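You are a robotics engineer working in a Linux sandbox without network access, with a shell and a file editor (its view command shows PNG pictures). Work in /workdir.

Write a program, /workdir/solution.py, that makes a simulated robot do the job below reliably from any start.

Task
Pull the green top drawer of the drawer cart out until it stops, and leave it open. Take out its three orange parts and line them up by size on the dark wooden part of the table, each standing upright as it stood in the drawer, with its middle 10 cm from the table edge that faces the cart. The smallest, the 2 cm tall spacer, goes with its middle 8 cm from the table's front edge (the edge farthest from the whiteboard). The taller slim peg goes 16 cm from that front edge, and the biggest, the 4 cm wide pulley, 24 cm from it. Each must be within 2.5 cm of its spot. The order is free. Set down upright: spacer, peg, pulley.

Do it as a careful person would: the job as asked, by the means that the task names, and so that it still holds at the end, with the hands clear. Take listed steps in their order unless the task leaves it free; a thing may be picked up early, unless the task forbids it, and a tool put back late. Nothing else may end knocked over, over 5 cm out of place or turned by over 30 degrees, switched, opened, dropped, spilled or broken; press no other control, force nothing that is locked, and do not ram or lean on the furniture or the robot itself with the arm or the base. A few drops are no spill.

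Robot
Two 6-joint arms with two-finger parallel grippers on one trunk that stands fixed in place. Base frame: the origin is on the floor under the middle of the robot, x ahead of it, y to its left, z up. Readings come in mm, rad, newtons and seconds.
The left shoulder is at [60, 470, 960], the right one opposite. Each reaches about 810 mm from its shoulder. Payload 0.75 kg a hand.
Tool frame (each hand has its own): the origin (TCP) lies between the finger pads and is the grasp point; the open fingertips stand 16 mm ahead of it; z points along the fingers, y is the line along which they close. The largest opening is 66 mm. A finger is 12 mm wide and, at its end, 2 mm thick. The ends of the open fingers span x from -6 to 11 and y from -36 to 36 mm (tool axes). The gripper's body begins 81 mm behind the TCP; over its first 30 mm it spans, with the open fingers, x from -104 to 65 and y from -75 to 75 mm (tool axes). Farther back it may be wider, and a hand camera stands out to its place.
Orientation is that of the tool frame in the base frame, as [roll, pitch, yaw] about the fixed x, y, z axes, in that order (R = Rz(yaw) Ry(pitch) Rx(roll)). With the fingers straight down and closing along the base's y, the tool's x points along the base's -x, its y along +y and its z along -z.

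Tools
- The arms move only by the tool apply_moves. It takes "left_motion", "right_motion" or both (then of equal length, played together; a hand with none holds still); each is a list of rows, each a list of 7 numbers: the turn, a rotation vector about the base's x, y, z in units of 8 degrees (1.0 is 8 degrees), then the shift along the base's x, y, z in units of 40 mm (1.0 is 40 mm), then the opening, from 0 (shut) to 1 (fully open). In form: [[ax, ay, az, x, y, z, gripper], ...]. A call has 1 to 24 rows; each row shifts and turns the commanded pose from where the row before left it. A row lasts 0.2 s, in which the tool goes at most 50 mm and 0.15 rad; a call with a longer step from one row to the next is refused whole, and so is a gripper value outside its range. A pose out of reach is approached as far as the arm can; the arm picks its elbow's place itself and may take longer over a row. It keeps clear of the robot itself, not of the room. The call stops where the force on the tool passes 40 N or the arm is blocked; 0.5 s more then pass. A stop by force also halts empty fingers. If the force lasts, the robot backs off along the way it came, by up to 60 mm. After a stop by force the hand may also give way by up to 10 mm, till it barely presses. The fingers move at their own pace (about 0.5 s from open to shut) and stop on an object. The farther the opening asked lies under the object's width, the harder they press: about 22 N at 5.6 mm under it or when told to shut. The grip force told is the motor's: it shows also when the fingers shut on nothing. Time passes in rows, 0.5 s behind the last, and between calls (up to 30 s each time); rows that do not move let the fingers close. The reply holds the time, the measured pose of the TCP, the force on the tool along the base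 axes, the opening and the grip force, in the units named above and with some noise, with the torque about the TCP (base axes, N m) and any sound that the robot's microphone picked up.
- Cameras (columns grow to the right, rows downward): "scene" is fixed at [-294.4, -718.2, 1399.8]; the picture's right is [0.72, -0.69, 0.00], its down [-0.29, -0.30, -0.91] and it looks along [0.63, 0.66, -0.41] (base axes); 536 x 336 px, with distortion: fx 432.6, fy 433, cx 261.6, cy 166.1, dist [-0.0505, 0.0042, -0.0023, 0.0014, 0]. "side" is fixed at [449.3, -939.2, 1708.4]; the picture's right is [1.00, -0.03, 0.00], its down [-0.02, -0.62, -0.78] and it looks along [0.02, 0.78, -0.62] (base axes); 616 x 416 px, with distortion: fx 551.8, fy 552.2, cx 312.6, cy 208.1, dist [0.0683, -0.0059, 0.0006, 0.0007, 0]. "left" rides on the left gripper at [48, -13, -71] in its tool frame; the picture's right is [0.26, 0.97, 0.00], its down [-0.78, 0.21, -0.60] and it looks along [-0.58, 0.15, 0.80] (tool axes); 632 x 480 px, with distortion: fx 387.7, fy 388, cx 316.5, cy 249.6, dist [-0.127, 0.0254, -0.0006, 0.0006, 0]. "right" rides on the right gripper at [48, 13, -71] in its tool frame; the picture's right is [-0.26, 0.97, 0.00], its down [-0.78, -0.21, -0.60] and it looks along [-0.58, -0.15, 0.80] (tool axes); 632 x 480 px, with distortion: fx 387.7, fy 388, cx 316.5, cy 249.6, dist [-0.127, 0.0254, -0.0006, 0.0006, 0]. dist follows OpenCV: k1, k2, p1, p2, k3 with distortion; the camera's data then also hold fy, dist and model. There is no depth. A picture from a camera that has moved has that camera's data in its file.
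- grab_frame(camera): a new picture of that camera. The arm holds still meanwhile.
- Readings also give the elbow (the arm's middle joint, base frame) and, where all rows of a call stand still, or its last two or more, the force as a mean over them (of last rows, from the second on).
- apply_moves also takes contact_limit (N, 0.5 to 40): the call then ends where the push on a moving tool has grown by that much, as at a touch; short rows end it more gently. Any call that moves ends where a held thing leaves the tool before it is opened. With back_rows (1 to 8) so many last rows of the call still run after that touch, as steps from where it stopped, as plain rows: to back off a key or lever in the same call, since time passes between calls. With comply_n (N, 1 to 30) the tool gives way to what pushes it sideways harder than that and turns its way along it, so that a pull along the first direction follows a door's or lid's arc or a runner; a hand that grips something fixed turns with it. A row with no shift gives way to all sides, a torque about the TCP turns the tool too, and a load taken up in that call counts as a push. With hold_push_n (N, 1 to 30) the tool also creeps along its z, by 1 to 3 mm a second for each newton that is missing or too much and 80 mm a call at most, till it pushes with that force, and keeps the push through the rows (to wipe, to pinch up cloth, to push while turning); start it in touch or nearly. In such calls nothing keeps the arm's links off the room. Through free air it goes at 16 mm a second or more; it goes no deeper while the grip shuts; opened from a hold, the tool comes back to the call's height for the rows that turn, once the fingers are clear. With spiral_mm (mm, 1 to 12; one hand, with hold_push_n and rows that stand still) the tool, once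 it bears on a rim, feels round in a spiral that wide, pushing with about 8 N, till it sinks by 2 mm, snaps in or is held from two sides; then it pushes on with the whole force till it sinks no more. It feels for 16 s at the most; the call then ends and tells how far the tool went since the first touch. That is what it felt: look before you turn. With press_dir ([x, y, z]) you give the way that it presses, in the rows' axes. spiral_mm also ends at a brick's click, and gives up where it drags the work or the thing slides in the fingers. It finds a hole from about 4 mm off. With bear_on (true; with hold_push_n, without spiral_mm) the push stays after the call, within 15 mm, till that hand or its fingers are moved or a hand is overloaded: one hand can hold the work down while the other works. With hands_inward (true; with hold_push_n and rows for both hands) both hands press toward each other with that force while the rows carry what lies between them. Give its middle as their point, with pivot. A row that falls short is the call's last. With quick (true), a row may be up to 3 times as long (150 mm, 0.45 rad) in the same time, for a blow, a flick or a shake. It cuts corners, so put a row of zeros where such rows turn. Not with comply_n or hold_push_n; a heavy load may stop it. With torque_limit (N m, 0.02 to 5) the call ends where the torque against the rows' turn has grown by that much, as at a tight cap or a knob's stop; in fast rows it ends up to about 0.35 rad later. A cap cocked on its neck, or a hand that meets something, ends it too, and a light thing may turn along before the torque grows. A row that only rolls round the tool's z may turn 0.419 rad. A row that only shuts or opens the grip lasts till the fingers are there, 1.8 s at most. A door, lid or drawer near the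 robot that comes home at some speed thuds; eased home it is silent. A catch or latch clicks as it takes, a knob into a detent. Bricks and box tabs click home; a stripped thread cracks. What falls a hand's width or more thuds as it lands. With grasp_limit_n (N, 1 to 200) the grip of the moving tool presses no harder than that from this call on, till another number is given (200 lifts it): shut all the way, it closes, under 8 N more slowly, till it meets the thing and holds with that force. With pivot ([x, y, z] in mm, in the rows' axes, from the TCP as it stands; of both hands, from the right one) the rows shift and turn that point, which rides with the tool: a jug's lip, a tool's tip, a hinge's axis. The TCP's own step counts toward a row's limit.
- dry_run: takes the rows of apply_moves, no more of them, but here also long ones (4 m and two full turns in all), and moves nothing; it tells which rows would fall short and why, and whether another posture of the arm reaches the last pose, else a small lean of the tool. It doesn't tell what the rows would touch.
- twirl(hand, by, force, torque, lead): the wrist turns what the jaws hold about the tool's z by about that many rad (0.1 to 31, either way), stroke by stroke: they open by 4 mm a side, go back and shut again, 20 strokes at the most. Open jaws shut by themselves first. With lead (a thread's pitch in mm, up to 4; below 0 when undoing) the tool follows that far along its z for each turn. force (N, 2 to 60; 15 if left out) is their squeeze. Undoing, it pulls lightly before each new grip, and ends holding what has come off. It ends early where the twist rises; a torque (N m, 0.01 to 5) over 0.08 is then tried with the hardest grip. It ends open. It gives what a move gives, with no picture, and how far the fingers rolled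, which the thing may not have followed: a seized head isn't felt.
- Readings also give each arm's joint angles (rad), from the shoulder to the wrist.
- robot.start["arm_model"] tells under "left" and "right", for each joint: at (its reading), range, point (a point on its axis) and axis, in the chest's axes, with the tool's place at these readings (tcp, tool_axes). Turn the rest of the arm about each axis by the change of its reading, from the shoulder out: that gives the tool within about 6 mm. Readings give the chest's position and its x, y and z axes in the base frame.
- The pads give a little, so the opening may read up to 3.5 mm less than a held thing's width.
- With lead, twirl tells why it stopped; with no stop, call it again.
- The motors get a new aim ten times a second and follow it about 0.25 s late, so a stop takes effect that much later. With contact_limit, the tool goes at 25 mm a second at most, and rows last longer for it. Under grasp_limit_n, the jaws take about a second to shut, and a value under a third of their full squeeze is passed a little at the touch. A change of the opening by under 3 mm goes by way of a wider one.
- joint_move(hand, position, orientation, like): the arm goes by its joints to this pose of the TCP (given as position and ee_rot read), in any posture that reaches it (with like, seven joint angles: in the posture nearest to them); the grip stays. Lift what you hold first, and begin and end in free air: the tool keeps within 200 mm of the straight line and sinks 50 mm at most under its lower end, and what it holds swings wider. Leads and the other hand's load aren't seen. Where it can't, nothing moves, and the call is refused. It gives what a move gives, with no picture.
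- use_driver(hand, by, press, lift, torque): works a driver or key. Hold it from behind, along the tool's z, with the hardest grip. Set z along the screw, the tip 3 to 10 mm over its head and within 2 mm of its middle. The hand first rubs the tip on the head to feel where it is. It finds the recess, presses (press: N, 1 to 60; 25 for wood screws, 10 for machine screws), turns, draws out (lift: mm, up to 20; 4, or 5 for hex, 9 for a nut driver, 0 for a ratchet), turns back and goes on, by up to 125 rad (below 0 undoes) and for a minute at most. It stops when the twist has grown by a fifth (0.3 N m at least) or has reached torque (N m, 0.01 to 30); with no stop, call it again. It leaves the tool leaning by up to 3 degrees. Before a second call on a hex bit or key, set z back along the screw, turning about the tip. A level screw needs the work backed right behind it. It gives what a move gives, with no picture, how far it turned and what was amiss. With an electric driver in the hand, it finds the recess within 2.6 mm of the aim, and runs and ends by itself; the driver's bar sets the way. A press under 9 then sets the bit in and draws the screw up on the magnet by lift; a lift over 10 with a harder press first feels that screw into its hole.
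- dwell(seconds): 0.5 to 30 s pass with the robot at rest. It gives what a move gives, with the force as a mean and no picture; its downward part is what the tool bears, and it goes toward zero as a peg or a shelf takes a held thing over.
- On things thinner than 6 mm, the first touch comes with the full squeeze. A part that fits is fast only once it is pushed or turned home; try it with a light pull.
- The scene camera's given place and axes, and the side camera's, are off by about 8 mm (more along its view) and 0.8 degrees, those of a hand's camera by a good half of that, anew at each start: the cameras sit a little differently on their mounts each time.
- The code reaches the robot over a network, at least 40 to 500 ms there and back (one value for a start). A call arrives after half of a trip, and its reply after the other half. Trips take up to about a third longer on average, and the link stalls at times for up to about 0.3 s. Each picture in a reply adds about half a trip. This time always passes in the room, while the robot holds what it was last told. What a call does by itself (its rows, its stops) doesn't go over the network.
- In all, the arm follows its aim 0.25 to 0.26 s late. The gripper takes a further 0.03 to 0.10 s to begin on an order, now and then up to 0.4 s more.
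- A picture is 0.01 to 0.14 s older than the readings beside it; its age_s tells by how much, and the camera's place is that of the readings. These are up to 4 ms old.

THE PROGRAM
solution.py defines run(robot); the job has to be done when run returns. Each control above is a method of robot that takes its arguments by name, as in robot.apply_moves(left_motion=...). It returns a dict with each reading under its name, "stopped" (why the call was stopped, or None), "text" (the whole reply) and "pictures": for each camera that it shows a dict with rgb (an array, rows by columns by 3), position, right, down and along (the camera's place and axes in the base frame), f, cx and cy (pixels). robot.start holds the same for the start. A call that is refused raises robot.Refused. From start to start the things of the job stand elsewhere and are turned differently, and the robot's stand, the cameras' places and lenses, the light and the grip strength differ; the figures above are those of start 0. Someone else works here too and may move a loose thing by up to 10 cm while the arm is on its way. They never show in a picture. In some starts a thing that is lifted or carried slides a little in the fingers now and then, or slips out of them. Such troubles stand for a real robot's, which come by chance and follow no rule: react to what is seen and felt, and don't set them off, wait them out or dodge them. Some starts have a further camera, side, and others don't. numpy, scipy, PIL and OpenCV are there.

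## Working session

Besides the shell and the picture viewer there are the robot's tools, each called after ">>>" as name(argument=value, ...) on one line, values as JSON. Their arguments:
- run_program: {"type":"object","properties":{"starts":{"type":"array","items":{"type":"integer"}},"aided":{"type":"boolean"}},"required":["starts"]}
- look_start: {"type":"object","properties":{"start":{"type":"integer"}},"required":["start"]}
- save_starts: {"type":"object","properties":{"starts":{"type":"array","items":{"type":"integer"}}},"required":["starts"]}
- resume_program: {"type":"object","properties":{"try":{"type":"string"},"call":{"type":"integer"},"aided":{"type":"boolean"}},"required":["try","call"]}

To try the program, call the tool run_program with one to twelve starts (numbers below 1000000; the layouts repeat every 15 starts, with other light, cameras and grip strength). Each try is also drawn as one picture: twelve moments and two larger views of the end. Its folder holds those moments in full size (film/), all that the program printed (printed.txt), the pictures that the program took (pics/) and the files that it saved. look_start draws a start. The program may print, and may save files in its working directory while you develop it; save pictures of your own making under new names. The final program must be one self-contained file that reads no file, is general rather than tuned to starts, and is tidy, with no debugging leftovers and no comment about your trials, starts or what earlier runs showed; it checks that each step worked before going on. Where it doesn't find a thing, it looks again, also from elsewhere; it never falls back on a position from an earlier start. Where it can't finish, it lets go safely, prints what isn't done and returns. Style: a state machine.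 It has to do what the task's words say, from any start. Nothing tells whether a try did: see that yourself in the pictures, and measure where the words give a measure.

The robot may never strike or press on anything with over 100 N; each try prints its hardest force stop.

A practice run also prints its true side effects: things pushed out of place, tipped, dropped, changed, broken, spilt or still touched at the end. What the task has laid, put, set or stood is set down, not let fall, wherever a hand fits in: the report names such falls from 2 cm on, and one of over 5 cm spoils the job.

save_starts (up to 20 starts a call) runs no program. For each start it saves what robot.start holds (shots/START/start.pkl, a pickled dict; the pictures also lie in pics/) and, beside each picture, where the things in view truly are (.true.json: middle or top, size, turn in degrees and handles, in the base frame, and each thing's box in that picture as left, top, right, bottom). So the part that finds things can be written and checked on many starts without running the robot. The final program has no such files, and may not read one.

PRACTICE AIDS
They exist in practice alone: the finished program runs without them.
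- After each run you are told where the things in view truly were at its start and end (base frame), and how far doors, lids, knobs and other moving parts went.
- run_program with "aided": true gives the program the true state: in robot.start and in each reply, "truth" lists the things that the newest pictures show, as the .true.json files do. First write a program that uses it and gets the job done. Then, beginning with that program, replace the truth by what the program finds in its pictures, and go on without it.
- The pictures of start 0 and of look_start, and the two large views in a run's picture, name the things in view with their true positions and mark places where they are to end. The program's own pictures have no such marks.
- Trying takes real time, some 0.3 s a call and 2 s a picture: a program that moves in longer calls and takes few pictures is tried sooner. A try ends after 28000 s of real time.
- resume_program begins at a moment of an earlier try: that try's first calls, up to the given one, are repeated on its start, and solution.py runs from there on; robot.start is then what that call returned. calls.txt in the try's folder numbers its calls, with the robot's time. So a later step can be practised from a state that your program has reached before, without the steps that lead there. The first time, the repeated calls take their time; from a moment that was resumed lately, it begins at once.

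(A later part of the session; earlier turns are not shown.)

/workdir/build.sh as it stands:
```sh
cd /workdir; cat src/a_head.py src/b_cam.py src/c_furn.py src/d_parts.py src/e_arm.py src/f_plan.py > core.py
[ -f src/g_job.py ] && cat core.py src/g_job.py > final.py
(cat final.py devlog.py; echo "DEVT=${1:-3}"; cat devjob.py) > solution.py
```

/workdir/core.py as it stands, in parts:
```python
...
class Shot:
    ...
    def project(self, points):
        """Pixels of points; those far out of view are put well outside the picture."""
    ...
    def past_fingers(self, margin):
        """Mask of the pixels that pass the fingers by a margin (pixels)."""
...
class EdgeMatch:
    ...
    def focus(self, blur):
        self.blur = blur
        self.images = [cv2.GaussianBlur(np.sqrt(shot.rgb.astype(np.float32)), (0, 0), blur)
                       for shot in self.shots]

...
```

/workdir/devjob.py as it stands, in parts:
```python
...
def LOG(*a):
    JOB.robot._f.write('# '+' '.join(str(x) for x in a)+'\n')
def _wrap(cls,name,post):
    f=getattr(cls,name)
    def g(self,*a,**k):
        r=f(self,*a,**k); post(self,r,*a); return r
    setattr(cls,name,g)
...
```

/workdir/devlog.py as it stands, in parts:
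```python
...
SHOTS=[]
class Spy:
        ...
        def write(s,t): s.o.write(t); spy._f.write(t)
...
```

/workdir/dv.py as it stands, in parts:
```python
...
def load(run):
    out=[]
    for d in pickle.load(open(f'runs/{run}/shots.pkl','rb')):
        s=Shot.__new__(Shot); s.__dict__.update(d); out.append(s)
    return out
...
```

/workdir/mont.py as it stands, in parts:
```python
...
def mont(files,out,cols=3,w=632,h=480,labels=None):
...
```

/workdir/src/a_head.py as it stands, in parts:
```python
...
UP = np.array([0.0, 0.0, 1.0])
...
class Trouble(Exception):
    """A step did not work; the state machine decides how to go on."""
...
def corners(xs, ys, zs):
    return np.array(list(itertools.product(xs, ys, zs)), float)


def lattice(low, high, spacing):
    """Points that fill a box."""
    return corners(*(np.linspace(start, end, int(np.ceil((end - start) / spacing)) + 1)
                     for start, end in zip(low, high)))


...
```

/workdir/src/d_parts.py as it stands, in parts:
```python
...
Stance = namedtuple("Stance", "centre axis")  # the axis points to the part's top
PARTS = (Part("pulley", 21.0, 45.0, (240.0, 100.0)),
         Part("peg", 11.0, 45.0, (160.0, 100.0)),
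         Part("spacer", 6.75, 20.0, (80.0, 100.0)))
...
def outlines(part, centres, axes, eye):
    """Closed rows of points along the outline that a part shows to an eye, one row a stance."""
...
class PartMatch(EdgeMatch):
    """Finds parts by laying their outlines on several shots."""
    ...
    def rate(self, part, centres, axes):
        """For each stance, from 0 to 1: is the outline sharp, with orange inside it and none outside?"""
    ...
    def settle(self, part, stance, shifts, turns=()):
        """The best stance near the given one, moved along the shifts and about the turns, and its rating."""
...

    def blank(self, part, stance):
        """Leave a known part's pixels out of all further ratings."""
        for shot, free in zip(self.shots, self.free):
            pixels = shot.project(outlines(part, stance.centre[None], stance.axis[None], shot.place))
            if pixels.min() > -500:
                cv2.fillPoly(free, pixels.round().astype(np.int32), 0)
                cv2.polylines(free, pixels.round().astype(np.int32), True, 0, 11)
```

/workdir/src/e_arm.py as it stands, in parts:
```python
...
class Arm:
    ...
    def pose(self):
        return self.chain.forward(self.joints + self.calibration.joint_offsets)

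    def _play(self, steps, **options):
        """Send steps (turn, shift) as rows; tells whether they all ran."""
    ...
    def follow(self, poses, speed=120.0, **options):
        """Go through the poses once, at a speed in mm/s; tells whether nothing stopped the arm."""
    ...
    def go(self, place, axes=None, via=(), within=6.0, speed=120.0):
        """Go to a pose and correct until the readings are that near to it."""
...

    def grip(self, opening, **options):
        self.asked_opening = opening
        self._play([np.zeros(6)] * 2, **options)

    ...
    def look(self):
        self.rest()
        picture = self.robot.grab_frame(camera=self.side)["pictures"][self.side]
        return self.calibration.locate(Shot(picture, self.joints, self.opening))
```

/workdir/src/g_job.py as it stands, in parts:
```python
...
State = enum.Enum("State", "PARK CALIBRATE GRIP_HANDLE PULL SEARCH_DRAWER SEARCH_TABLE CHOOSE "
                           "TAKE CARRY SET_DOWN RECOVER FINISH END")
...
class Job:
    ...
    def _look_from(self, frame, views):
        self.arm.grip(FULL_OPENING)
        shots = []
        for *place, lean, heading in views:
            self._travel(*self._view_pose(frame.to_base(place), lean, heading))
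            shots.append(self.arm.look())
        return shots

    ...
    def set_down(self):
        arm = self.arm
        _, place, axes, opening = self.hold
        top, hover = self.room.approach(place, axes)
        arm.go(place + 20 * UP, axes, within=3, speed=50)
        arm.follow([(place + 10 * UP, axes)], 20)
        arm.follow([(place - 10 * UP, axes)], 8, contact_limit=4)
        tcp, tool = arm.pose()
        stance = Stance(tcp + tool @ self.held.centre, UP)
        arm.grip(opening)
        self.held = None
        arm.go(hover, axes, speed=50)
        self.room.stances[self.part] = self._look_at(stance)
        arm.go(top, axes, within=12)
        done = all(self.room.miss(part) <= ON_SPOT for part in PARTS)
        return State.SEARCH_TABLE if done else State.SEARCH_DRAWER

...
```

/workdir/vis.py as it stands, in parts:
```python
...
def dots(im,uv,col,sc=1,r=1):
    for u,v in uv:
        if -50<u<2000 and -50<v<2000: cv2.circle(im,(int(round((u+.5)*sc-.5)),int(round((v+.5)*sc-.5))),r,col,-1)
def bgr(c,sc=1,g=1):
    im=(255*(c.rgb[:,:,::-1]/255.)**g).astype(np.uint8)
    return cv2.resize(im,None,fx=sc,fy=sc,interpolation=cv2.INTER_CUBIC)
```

View /workdir/v/a.png

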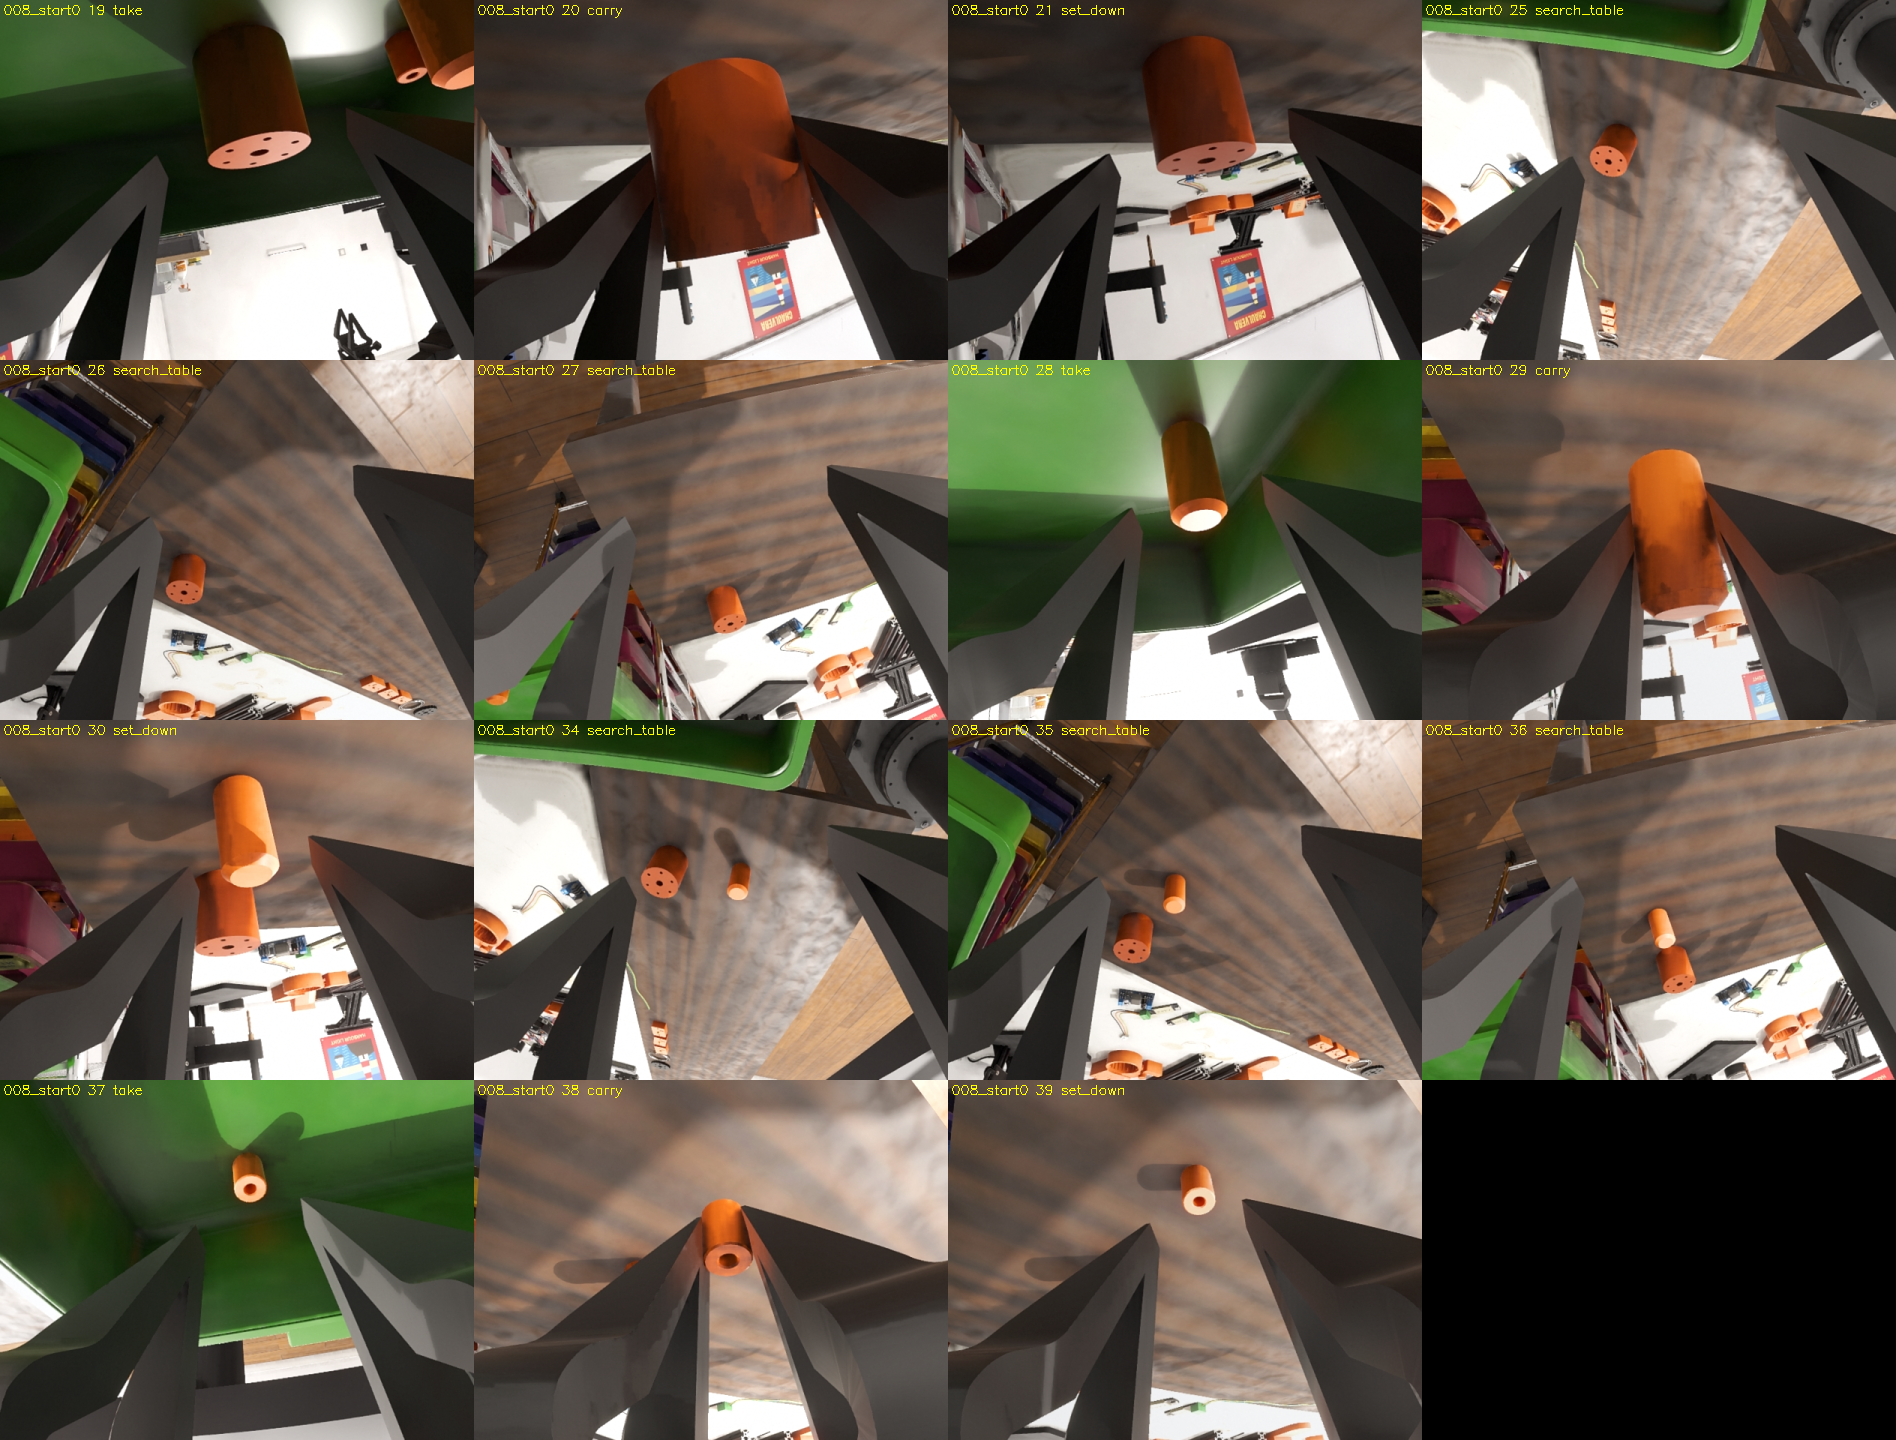

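```bash
cd /workdir && python3 - <<'E'
p='src/e_arm.py'; s=open(p).read()
s=s.replace('''    def grip(self''','''    def touch_down(self, place, axes):
        """Sink over a place until something bears the hand, then take the pressure off again."""
        height, pressed = self.pose()[0][2], 0.0
        while pressed < 6:
            if height < place[2] - 20:
                raise Trouble("nothing bears the hand where the table should be")
            step = max(height - place[2] - 4, 4.0)
            self.follow([(np.r_[place[:2], height - step], axes)], 15)
            sunk = height - self.pose()[0][2]
            height, pressed = height - sunk, max(pressed + step - sunk - 0.5, 0.0)
        self._play([np.r_[0, 0, 0, pressed * UP]])

    def grip(self''')
open(p,'w').write(s)
p='src/d_parts.py'; s=open(p).read()
s=s.replace('''    def blank(self''','''    def in_hand(self, part, held):
        """A held part's stance in the tool frame, sought around the one it last had, and its rating."""
        tcp, tool = self.shots[0].tool
        slides = lattice((-24, -1.2, -24), (24, 1.2, 24), (2, 0.1, 2))
        centres = tcp + (held.centre + slides * (1, 0, 1)) @ tool.T
        axes = Rotation.from_rotvec(slides * (0, 1, 0)).apply(held.axis) @ tool.T
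        self.focus(6.0)
        best = np.argmax(self.rate(part, centres, axes) - np.linalg.norm(slides / (200, 8, 200), axis=1))
        stance, rating = self.settle(part, Stance(centres[best], axes[best]), tool.T, tool.T[1:2])
        return Stance((stance.centre - tcp) @ tool, stance.axis @ tool), rating

    def blank(self''')
open(p,'w').write(s)
p='src/a_head.py'; s=open(p).read()
s=s.replace('''    return corners(*(np.linspace(start, end, int(np.ceil((end - start) / spacing)) + 1)
                     for start, end in zip(low, high)))''','''    counts = np.ceil(np.subtract(high, low) / spacing - 1e-6).astype(int) + 1
    return corners(*map(np.linspace, low, high, counts))''')
open(p,'w').write(s)
p='src/g_job.py'; s=open(p).read()
s=s.replace('''        arm.go(place + 20 * UP, axes, within=3, speed=50)
        arm.follow([(place + 10 * UP, axes)], 20)
        arm.follow([(place - 10 * UP, axes)], 8, contact_limit=4)
''','''        arm.go(place + 18 * UP, axes, within=4, speed=50)
        arm.touch_down(place, axes)
''')
s=s.replace('''        self.arm.look()
        return State.SET_DOWN''','''        PartMatch([self.arm.look()]).in_hand(self.part, self.held)
        return State.SET_DOWN''')
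open(p,'w').write(s)
p='devjob.py'; s=open(p).read()
s+='''_wrap(PartMatch,'in_hand',lambda s,r,p,h:LOG('inhand',p.name,h.centre,'>',r[0].centre,'tilt',np.degrees(np.cross(h.axis,r[0].axis)),round(float(r[1]),2)))
_LAST={}
def _tr(s,r):
    for k in ('long printed spacer','solid printed peg','printed pulley'):
        t=r.truth.get(k)
        if t and _LAST.get(k)!=(t['centre'],t.get('tilt')):
            _LAST[k]=(t['centre'],t.get('tilt')); LOG('TRUE',k.split()[-1],*_LAST[k],'shot',len(SHOTS)-1)
_wrap(Arm,'look',_tr)
'''
open(p,'w').write(s)
E
sh build.sh 3
cat > t10.py <<'E'
from dv import *
import time
PN={p.name:p for p in PARTS}; ims=[]
for r in sys.argv[1:]:
  for i,s in enumerate(load(r)):
    c=s.truth['ctx']
    if c['who']=='carry':
        t=time.time(); p=PN[c['part']]; h=Stance(*c['held']); st,q=PartMatch([s]).in_hand(p,h)
        print(r,i,p.name,h.centre,st.centre,np.degrees(np.cross(h.axis,st.axis)),round(q,2),round(time.time()-t,1))
        im=bgr(s,1,.8); tcp,tool=s.tool
        for x,col in((h,(255,0,0)),(st,(0,255,0))): dots(im,s.project(outlines(p,(tcp+tool@x.centre)[None],(tool@x.axis)[None],s.place))[0],col,r=2)
        im[cv2.Canny(s.past_fingers(6)*255,50,100)>0]=255; ims.append(im)
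mont(ims,'v/a.png',3,474,360)
E
python3 t10.py 008_start0 008_start8
```

```text
008_start0 20 pulley [3.  0.  2.2] [2.  0.4 4.4] [-0.   0.5 -0. ] 0.94 0.6
008_start0 29 peg [3.7 0.  2.8] [-0.3 -0.6  7. ] [ 0.  11.2  0. ] 0.73 0.5
008_start0 38 spacer [ 3.8 -0.   8.6] [ 2.2 -0.4 11.8] [0. 8. 0.] 0.84 0.5
008_start8 20 pulley [ 2.6 -0.   2.5] [ 2.2 -0.4  4.5] [ 0.  -0.5  0. ] 0.9 0.6
008_start8 29 peg [ 4.  -0.   4.4] [-0.4 -0.4  8.2] [-0.  1.  0.] 0.82 0.4
008_start8 35 spacer [ 8.3 -0.   8.1] [ 5.9 -0.4 11.5] [-0.   2.4 -0. ] 0.9 0.5
```

View /workdir/v/a.png

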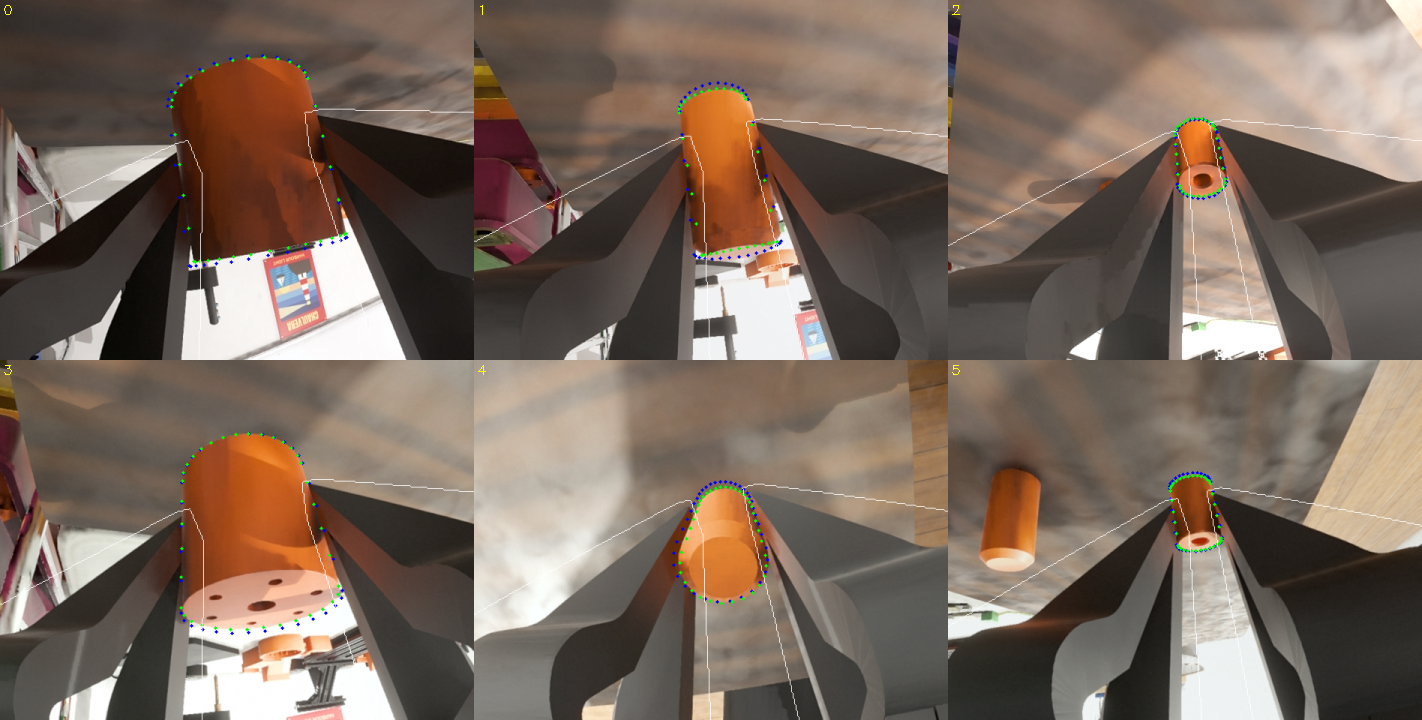

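>>> run_program(starts=[1,2,3,4,5,6,7,9,10,12], aided=true)

```text
start 1: the program ran to its end; ended at 341 s after 193 calls; force stops 0; side effects: none; picture: runs/009_start1/film.png
truly, at the start (base frame, mm): green cart drawer middle [815.0, -250.0, 800.0], slid to 26.0 (shut 0.0, open 260.0); long printed spacer middle [689.0, -151.0, 797.0], turned -131.0 degrees; work table top [763.0, 540.0, 740.0], turned -90.0 degrees; solid printed peg middle [722.0, -297.0, 809.0], turned 37.0 degrees; heat shrink pack middle [717.0, -290.0, 872.0], turned -90.0 degrees; voltage converter board middle [657.0, 126.0, 748.0], turned 118.0 degrees; sticky note block middle [653.0, -175.0, 727.0], turned -82.0 degrees; bus adapter board middle [662.0, 180.0, 746.0], turned -29.0 degrees
truly, at the end (base frame, mm): green cart drawer middle [581.0, -250.0, 800.0], slid to 260.0 (shut 0.0, open 260.0); long printed spacer middle [360.0, 30.0, 750.0], turned 90.0 degrees; work table top [763.0, 540.0, 740.0], turned -90.0 degrees; solid printed peg middle [437.0, 32.0, 762.0], turned 161.0 degrees; printed pulley middle [517.0, 33.0, 762.0], turned 68.0 degrees; printed mount block middle [550.0, 520.0, 748.0], turned -87.0 degrees; heat shrink pack middle [717.0, -290.0, 872.0], turned -90.0 degrees; signal wire middle [594.0, 334.0, 741.0]; signal wire middle [596.0, 336.0, 741.0]; printed mount block middle [550.0, 585.0, 748.0], turned -95.0 degrees
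truly, parts that move: green cart drawer slides from 0 (shut) to 260 (open) mm: 26 at the start, 26 to 260 on the way, 260 at the end; upper maroon cart drawer slides from 0 (shut) to 260 (open) mm: 112 at the start, 112 to 112 on the way, 112 at the end; lower maroon cart drawer slides from 0 (shut) to 260 (open) mm: 60 at the start, 60 to 60 on the way, 60 at the end; block three brass insert slides from 0 (shut) to 4 (open) mm: 0 at the start, 0 to 0 on the way, 0 at the end; block two brass insert slides from 0 (shut) to 4 (open) mm: 0 at the start, 0 to 0 on the way, 0 at the end; orange cart drawer slides from 0 (shut) to 260 (open) mm: 0 at the start, 0 to 0 on the way, 0 at the end; yellow cart drawer slides from 0 (shut) to 260 (open) mm: 0 at the start, 0 to 0 on the way, 0 at the end
pulley 2.6666909507153185
peg 1.8809445692289923
spacer 4.990833879113976

start 2: the program ran to its end; ended at 403 s after 235 calls; force stops 0; side effects: none; picture: runs/009_start2/film.png
truly, at the start (base frame, mm): green cart drawer middle [815.0, -250.0, 800.0], slid to 26.0 (shut 0.0, open 260.0); long printed spacer middle [722.0, -180.0, 797.0], turned 43.0 degrees; work table top [762.0, 540.0, 740.0], turned -90.0 degrees; solid printed peg middle [723.0, -313.0, 809.0], turned 0.0 degrees; heat shrink pack middle [717.0, -290.0, 872.0], turned -90.0 degrees; voltage converter board middle [657.0, 126.0, 748.0], turned 118.0 degrees; sticky note block middle [653.0, -175.0, 727.0], turned -82.0 degrees; bus adapter board middle [662.0, 180.0, 746.0], turned -29.0 degrees
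truly, at the end (base frame, mm): green cart drawer middle [581.0, -250.0, 800.0], slid to 260.0 (shut 0.0, open 260.0); long printed spacer middle [357.0, 31.0, 750.0], turned -7.0 degrees; work table top [762.0, 540.0, 740.0], turned -90.0 degrees; solid printed peg middle [432.0, 27.0, 762.0], turned 126.0 degrees; printed pulley middle [515.0, 29.0, 762.0], turned 67.0 degrees; printed mount block middle [550.0, 520.0, 748.0], turned -87.0 degrees; heat shrink pack middle [717.0, -290.0, 872.0], turned -90.0 degrees; block two brass insert middle [550.0, 585.0, 757.0], slid to 0.0 (shut 0.0, open 4.0); signal wire middle [594.0, 334.0, 741.0]; signal wire middle [596.0, 336.0, 741.0]; printed mount block middle [550.0, 585.0, 748.0], turned -95.0 degrees
truly, parts that move: green cart drawer slides from 0 (shut) to 260 (open) mm: 26 at the start, 26 to 260 on the way, 260 at the end; block two brass insert slides from 0 (shut) to 4 (open) mm: 0 at the start, 0 to 0 on the way, 0 at the end; upper maroon cart drawer slides from 0 (shut) to 260 (open) mm: 112 at the start, 112 to 112 on the way, 112 at the end; lower maroon cart drawer slides from 0 (shut) to 260 (open) mm: 60 at the start, 60 to 60 on the way, 60 at the end; block three brass insert slides from 0 (shut) to 4 (open) mm: 0 at the start, 0 to 0 on the way, 0 at the end; orange cart drawer slides from 0 (shut) to 260 (open) mm: 0 at the start, 0 to 0 on the way, 0 at the end; yellow cart drawer slides from 0 (shut) to 260 (open) mm: 0 at the start, 0 to 0 on the way, 0 at the end
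SET_DOWN: the peg is not where it should be
CHOOSE: no part that is left can be found and taken
SET_DOWN: the spacer is not where it should be
pulley 1.4523489008468653
peg 3.12233332226575
spacer 2.7801979406145008

start 3: the program ran to its end; ended at 339 s after 208 calls; force stops 0; side effects: none; picture: runs/009_start3/film.png
truly, at the start (base frame, mm): green cart drawer middle [815.0, -250.0, 800.0], slid to 26.0 (shut 0.0, open 260.0); long printed spacer middle [694.0, -163.0, 797.0], turned 83.0 degrees; work table top [763.0, 540.0, 740.0], turned -90.0 degrees; solid printed peg middle [753.0, -339.0, 809.0], turned 27.0 degrees; heat shrink pack middle [717.0, -290.0, 872.0], turned -90.0 degrees; sticky note block middle [653.0, -175.0, 727.0], turned -82.0 degrees
truly, at the end (base frame, mm): green cart drawer middle [581.0, -250.0, 800.0], slid to 259.9 (shut 0.0, open 260.0); long printed spacer middle [355.0, 36.0, 750.0], turned 56.0 degrees; work table top [763.0, 540.0, 740.0], turned -90.0 degrees; solid printed peg middle [435.0, 30.0, 762.0], turned 138.0 degrees; printed pulley middle [516.0, 33.0, 762.0], turned 121.0 degrees; printed mount block middle [550.0, 520.0, 748.0], turned -87.0 degrees; heat shrink pack middle [717.0, -290.0, 872.0], turned -90.0 degrees; signal wire middle [594.0, 334.0, 741.0]; signal wire middle [596.0, 336.0, 741.0]; printed mount block middle [550.0, 585.0, 748.0], turned -95.0 degrees
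truly, parts that move: green cart drawer slides from 0 (shut) to 260 (open) mm: 26 at the start, 25.9 to 260 on the way, 259.9 at the end; upper maroon cart drawer slides from 0 (shut) to 260 (open) mm: 112 at the start, 112 to 112 on the way, 112 at the end; lower maroon cart drawer slides from 0 (shut) to 260 (open) mm: 60 at the start, 60 to 60 on the way, 60 at the end; block three brass insert slides from 0 (shut) to 4 (open) mm: 0 at the start, 0 to 0 on the way, 0 at the end; orange cart drawer slides from 0 (shut) to 260 (open) mm: 0 at the start, 0 to 0 on the way, 0 at the end; yellow cart drawer slides from 0 (shut) to 260 (open) mm: 0 at the start, 0 to 0 on the way, 0 at the end
SET_DOWN: the peg is not where it should be
pulley 2.758725903870507
peg 0.5671320472854259
spacer 6.061868873198162

start 4: the program ran to its end; ended at 387 s after 198 calls; force stops 0; side effects: none; picture: runs/009_start4/film.png
truly, at the start (base frame, mm): green cart drawer middle [815.0, -200.0, 800.0], slid to 26.0 (shut 0.0, open 260.0); work table top [763.0, 590.0, 740.0], turned -90.0 degrees; solid printed peg middle [756.0, -292.0, 809.0], turned 64.0 degrees; printed pulley middle [795.0, -176.0, 809.0], turned 54.0 degrees; heat shrink pack middle [717.0, -240.0, 872.0], turned -90.0 degrees; voltage converter board middle [657.0, 176.0, 748.0], turned 118.0 degrees; sticky note block middle [653.0, -125.0, 727.0], turned -82.0 degrees; bus adapter board middle [662.0, 230.0, 746.0], turned -29.0 degrees
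truly, at the end (base frame, mm): green cart drawer middle [581.0, -200.0, 800.0], slid to 260.0 (shut 0.0, open 260.0); work table top [763.0, 590.0, 740.0], turned -90.0 degrees; solid printed peg middle [434.0, 79.0, 762.0], turned 160.0 degrees; printed pulley middle [517.0, 81.0, 762.0], turned 41.0 degrees; heat shrink pack middle [717.0, -240.0, 872.0], turned -90.0 degrees; block three brass insert middle [550.0, 570.0, 757.0], slid to 0.0 (shut 0.0, open 4.0); printed mount block middle [550.0, 570.0, 748.0], turned -87.0 degrees; signal wire middle [594.0, 384.0, 741.0]; signal wire middle [596.0, 386.0, 741.0]
truly, parts that move: green cart drawer slides from 0 (shut) to 260 (open) mm: 26 at the start, 26 to 260 on the way, 260 at the end; block three brass insert slides from 0 (shut) to 4 (open) mm: 0 at the start, 0 to 0 on the way, 0 at the end; upper maroon cart drawer slides from 0 (shut) to 260 (open) mm: 112 at the start, 112 to 112 on the way, 112 at the end; lower maroon cart drawer slides from 0 (shut) to 260 (open) mm: 60 at the start, 60 to 60 on the way, 60 at the end; orange cart drawer slides from 0 (shut) to 260 (open) mm: 0 at the start, 0 to 0 on the way, 0 at the end; yellow cart drawer slides from 0 (shut) to 260 (open) mm: 0 at the start, 0 to 0 on the way, 0 at the end
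pulley 2.230837632007731
peg 1.8829391017591777
spacer 2.412020355503505

start 5: the program ran to its end; ended at 317 s after 201 calls; force stops 1, the hardest at 40 N; side effects: none; picture: runs/009_start5/film.png
truly, at the start (base frame, mm): green cart drawer middle [815.0, -250.0, 800.0], slid to 26.0 (shut 0.0, open 260.0); work table top [763.0, 540.0, 740.0], turned -90.0 degrees; solid printed peg middle [763.0, -315.0, 809.0], turned -6.0 degrees; printed pulley middle [782.0, -173.0, 809.0], turned 81.0 degrees; heat shrink pack middle [717.0, -290.0, 872.0], turned -90.0 degrees; sticky note block middle [653.0, -175.0, 727.0], turned -82.0 degrees; voltage converter board middle [657.0, 126.0, 748.0], turned 118.0 degrees; bus adapter board middle [662.0, 180.0, 746.0], turned -29.0 degrees; bus adapter board middle [661.0, 230.0, 746.0], turned 164.0 degrees; upper maroon cart drawer middle [729.0, -250.0, 715.0], slid to 112.0 (shut 0.0, open 260.0); signal wire middle [594.0, 334.0, 741.0]; signal wire middle [596.0, 336.0, 741.0]; sanding sheet pack middle [825.0, -205.0, 879.0], turned 180.0 degrees
truly, at the end (base frame, mm): green cart drawer middle [581.0, -250.0, 800.0], slid to 260.0 (shut 0.0, open 260.0); long printed spacer middle [358.0, 31.0, 750.0], turned 82.0 degrees; work table top [763.0, 540.0, 740.0], turned -90.0 degrees; solid printed peg middle [434.0, 29.0, 762.0], turned 62.0 degrees; printed pulley middle [515.0, 27.0, 762.0], turned 27.0 degrees; printed mount block middle [550.0, 520.0, 748.0], turned -87.0 degrees; heat shrink pack middle [717.0, -290.0, 872.0], turned -90.0 degrees; signal wire middle [594.0, 334.0, 741.0]; signal wire middle [596.0, 336.0, 741.0]; printed mount block middle [550.0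, 585.0, 748.0], turned -95.0 degrees
truly, parts that move: green cart drawer slides from 0 (shut) to 260 (open) mm: 26 at the start, 26 to 260 on the way, 260 at the end; upper maroon cart drawer slides from 0 (shut) to 260 (open) mm: 112 at the start, 112 to 112 on the way, 112 at the end; lower maroon cart drawer slides from 0 (shut) to 260 (open) mm: 60 at the start, 60 to 60 on the way, 60 at the end; orange cart drawer slides from 0 (shut) to 260 (open) mm: 0 at the start, 0 to 0 on the way, 0 at the end; yellow cart drawer slides from 0 (shut) to 260 (open) mm: 0 at the start, 0 to 0 on the way, 0 at the end
pulley 2.233948113551595
peg 1.706031080552648
spacer 2.4362728522691284

start 6: the program ran to its end; ended at 401 s after 192 calls; force stops 0; side effects: none; picture: runs/009_start6/film.png
truly, at the start (base frame, mm): green cart drawer middle [815.0, -250.0, 800.0], slid to 26.0 (shut 0.0, open 260.0); long printed spacer middle [731.0, -173.0, 797.0], turned -63.0 degrees; work table top [762.0, 540.0, 740.0], turned -90.0 degrees; solid printed peg middle [736.0, -302.0, 809.0], turned 143.0 degrees; printed pulley middle [797.0, -154.0, 809.0], turned 92.0 degrees; heat shrink pack middle [717.0, -290.0, 872.0], turned -90.0 degrees; voltage converter board middle [657.0, 126.0, 748.0], turned 118.0 degrees; sticky note block middle [653.0, -175.0, 727.0], turned -82.0 degrees; bus adapter board middle [662.0, 180.0, 746.0], turned -29.0 degrees
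truly, at the end (base frame, mm): green cart drawer middle [582.0, -250.0, 800.0], slid to 259.4 (shut 0.0, open 260.0); long printed spacer middle [355.0, 30.0, 750.0], turned -116.0 degrees; work table top [762.0, 540.0, 740.0], turned -90.0 degrees; solid printed peg middle [433.0, 31.0, 762.0], turned -118.0 degrees; printed pulley middle [518.0, 32.0, 762.0], turned 37.0 degrees; printed mount block middle [550.0, 520.0, 748.0], turned -87.0 degrees; block two brass insert middle [550.0, 585.0, 757.0], slid to 0.0 (shut 0.0, open 4.0); signal wire middle [594.0, 334.0, 741.0]; heat shrink pack middle [717.0, -290.0, 872.0], turned -90.0 degrees; signal wire middle [596.0, 336.0, 741.0]; printed mount block middle [550.0, 585.0, 748.0], turned -95.0 degrees
truly, parts that move: green cart drawer slides from 0 (shut) to 260 (open) mm: 26 at the start, 26 to 260 on the way, 259.4 at the end; block two brass insert slides from 0 (shut) to 4 (open) mm: 0 at the start, 0 to 0 on the way, 0 at the end; upper maroon cart drawer slides from 0 (shut) to 260 (open) mm: 112 at the start, 112 to 112 on the way, 112 at the end; lower maroon cart drawer slides from 0 (shut) to 260 (open) mm: 60 at the start, 60 to 60 on the way, 60 at the end; block three brass insert slides from 0 (shut) to 4 (open) mm: 0 at the start, 0 to 0 on the way, 0 at the end; orange cart drawer slides from 0 (shut) to 260 (open) mm: 0 at the start, 0 to 0 on the way, 0 at the end
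pulley 4.159450615031563
peg 2.3896001738383874
spacer 0.6776797842961606

start 7: the program ran to its end; ended at 340 s after 207 calls; force stops 0; side effects: none; picture: runs/009_start7/film.png
truly, at the start (base frame, mm): green cart drawer middle [815.0, -250.0, 800.0], slid to 26.0 (shut 0.0, open 260.0); work table top [762.0, 540.0, 740.0], turned -90.0 degrees; solid printed peg middle [684.0, -257.0, 809.0], turned 58.0 degrees; printed pulley middle [757.0, -201.0, 809.0], turned -108.0 degrees; heat shrink pack middle [717.0, -290.0, 872.0], turned -90.0 degrees; sticky note block middle [653.0, -175.0, 727.0], turned -82.0 degrees; upper maroon cart drawer middle [729.0, -250.0, 715.0], slid to 112.0 (shut 0.0, open 260.0); sanding sheet pack middle [825.0, -205.0, 879.0], turned 180.0 degrees; voltage converter board middle [657.0, 126.0, 748.0], turned 118.0 degrees; bus adapter board middle [662.0, 180.0, 746.0], turned -29.0 degrees; bus adapter board middle [661.0, 230.0, 746.0], turned 164.0 degrees
truly, at the end (base frame, mm): green cart drawer middle [581.0, -250.0, 800.0], slid to 260.0 (shut 0.0, open 260.0); long printed spacer middle [356.0, 30.0, 750.0], turned 180.0 degrees; work table top [762.0, 540.0, 740.0], turned -90.0 degrees; solid printed peg middle [437.0, 31.0, 762.0], turned -98.0 degrees; printed pulley middle [516.0, 30.0, 762.0], turned -177.0 degrees; printed mount block middle [550.0, 520.0, 748.0], turned -87.0 degrees; heat shrink pack middle [717.0, -290.0, 872.0], turned -90.0 degrees; signal wire middle [594.0, 334.0, 741.0]; signal wire middle [596.0, 336.0, 741.0]; printed mount block middle [550.0, 585.0, 748.0], turned -95.0 degrees
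truly, parts that move: green cart drawer slides from 0 (shut) to 260 (open) mm: 26 at the start, 26 to 260 on the way, 260 at the end; upper maroon cart drawer slides from 0 (shut) to 260 (open) mm: 112 at the start, 112 to 112 on the way, 112 at the end; lower maroon cart drawer slides from 0 (shut) to 260 (open) mm: 60 at the start, 60 to 60 on the way, 60 at the end; orange cart drawer slides from 0 (shut) to 260 (open) mm: 0 at the start, 0 to 0 on the way, 0 at the end; yellow cart drawer slides from 0 (shut) to 260 (open) mm: 0 at the start, 0 to 0 on the way, 0 at the end
SET_DOWN: the peg is not where it should be
pulley 1.418350420849118
peg 2.246479040171878
spacer 1.0846001932208624

start 9: the program ran to its end; ended at 366 s after 195 calls; force stops 0; side effects: none; picture: runs/009_start9/film.png
truly, at the start (base frame, mm): green cart drawer middle [815.0, -300.0, 800.0], slid to 26.0 (shut 0.0, open 260.0); long printed spacer middle [735.0, -215.0, 797.0], turned -151.0 degrees; work table top [763.0, 490.0, 740.0], turned -90.0 degrees; solid printed peg middle [740.0, -288.0, 809.0], turned -132.0 degrees; printed pulley middle [798.0, -217.0, 809.0], turned -80.0 degrees; heat shrink pack middle [717.0, -340.0, 872.0], turned -90.0 degrees; voltage converter board middle [657.0, 76.0, 748.0], turned 118.0 degrees; sticky note block middle [653.0, -225.0, 727.0], turned -82.0 degrees; bus adapter board middle [662.0, 130.0, 746.0], turned -29.0 degrees; bus adapter board middle [661.0, 180.0, 746.0], turned 164.0 degrees; signal wire middle [594.0, 284.0, 741.0]; signal wire middle [596.0, 286.0, 741.0]
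truly, at the end (base frame, mm): green cart drawer middle [581.0, -300.0, 800.0], slid to 260.0 (shut 0.0, open 260.0); long printed spacer middle [354.0, -22.0, 750.0], turned 130.0 degrees; work table top [763.0, 490.0, 740.0], turned -90.0 degrees; solid printed peg middle [435.0, -22.0, 762.0], turned 162.0 degrees; printed mount block middle [550.0, 470.0, 748.0], turned -87.0 degrees; printed mount block middle [550.0, 535.0, 748.0], turned -95.0 degrees; heat shrink pack middle [717.0, -340.0, 872.0], turned -90.0 degrees
truly, parts that move: green cart drawer slides from 0 (shut) to 260 (open) mm: 26 at the start, 25.9 to 260 on the way, 260 at the end; upper maroon cart drawer slides from 0 (shut) to 260 (open) mm: 112 at the start, 112 to 112 on the way, 112 at the end; lower maroon cart drawer slides from 0 (shut) to 260 (open) mm: 60 at the start, 60 to 60 on the way, 60 at the end; block three brass insert slides from 0 (shut) to 4 (open) mm: 0 at the start, 0 to 0 on the way, 0 at the end; orange cart drawer slides from 0 (shut) to 260 (open) mm: 0 at the start, 0 to 0 on the way, 0 at the end
pulley 2.283379822896486
peg 1.4121854635870117
spacer 1.1622457719743504

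start 10: the program ran to its end; ended at 383 s after 221 calls; force stops 0; side effects: none; picture: runs/009_start10/film.png
truly, at the start (base frame, mm): green cart drawer middle [815.0, -200.0, 800.0], slid to 26.0 (shut 0.0, open 260.0); solid printed peg middle [762.0, -309.0, 809.0], turned -82.0 degrees; heat shrink pack middle [717.0, -240.0, 872.0], turned -90.0 degrees; sticky note block middle [653.0, -125.0, 727.0], turned -82.0 degrees; upper maroon cart drawer middle [729.0, -200.0, 715.0], slid to 112.0 (shut 0.0, open 260.0); sanding sheet pack middle [825.0, -155.0, 879.0], turned 180.0 degrees
truly, at the end (base frame, mm): green cart drawer middle [581.0, -200.0, 800.0], slid to 259.9 (shut 0.0, open 260.0); long printed spacer middle [355.0, 82.0, 750.0], turned 26.0 degrees; work table top [763.0, 590.0, 740.0], turned -90.0 degrees; solid printed peg middle [434.0, 79.0, 762.0], turned 46.0 degrees; printed pulley middle [516.0, 83.0, 762.0], turned 139.0 degrees; heat shrink pack middle [717.0, -240.0, 872.0], turned -90.0 degrees; signal wire middle [594.0, 384.0, 741.0]; printed mount block middle [550.0, 570.0, 748.0], turned -87.0 degrees; signal wire middle [596.0, 386.0, 741.0]
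truly, parts that move: green cart drawer slides from 0 (shut) to 260 (open) mm: 26 at the start, 26 to 260 on the way, 259.9 at the end; upper maroon cart drawer slides from 0 (shut) to 260 (open) mm: 112 at the start, 112 to 112 on the way, 112 at the end; lower maroon cart drawer slides from 0 (shut) to 260 (open) mm: 60 at the start, 60 to 60 on the way, 60 at the end; orange cart drawer slides from 0 (shut) to 260 (open) mm: 0 at the start, 0 to 0 on the way, 0 at the end; yellow cart drawer slides from 0 (shut) to 260 (open) mm: 0 at the start, 0 to 0 on the way, 0 at the end; block three brass insert slides from 0 (shut) to 4 (open) mm: 0 at the start, 0 to 0 on the way, 0 at the end
SET_DOWN: the peg is not where it should be
pulley 3.420903865110525
peg 1.4142135623730447
spacer 2.610659397944992

start 12: the program ran to its end; ended at 351 s after 200 calls; force stops 0; side effects: none; picture: runs/009_start12/film.png
truly, at the start (base frame, mm): green cart drawer middle [815.0, -250.0, 800.0], slid to 26.0 (shut 0.0, open 260.0); work table top [763.0, 540.0, 740.0], turned -90.0 degrees; solid printed peg middle [744.0, -362.0, 809.0], turned -58.0 degrees; printed pulley middle [765.0, -261.0, 809.0], turned -80.0 degrees; heat shrink pack middle [717.0, -290.0, 872.0], turned -90.0 degrees; voltage converter board middle [657.0, 126.0, 748.0], turned 118.0 degrees; sticky note block middle [653.0, -175.0, 727.0], turned -82.0 degrees; bus adapter board middle [662.0, 180.0, 746.0], turned -29.0 degrees
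truly, at the end (base frame, mm): green cart drawer middle [581.0, -250.0, 800.0], slid to 259.9 (shut 0.0, open 260.0); long printed spacer middle [353.0, 31.0, 750.0], turned 172.0 degrees; work table top [763.0, 540.0, 740.0], turned -90.0 degrees; solid printed peg middle [428.0, 30.0, 762.0], turned 44.0 degrees; printed pulley middle [513.0, 32.0, 762.0], turned 0.0 degrees; printed mount block middle [550.0, 520.0, 748.0], turned -87.0 degrees; heat shrink pack middle [717.0, -290.0, 872.0], turned -90.0 degrees; signal wire middle [594.0, 334.0, 741.0]; signal wire middle [596.0, 336.0, 741.0]
truly, parts that move: green cart drawer slides from 0 (shut) to 260 (open) mm: 26 at the start, 26 to 260 on the way, 259.9 at the end; upper maroon cart drawer slides from 0 (shut) to 260 (open) mm: 112 at the start, 112 to 112 on the way, 112 at the end; lower maroon cart drawer slides from 0 (shut) to 260 (open) mm: 60 at the start, 60 to 60 on the way, 60 at the end; orange cart drawer slides from 0 (shut) to 260 (open) mm: 0 at the start, 0 to 0 on the way, 0 at the end; yellow cart drawer slides from 0 (shut) to 260 (open) mm: 0 at the start, 0 to 0 on the way, 0 at the end
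SET_DOWN: the peg is not where it should be
pulley 1.5423243242168747
peg 3.731862633225721
spacer 1.176129421394735
```

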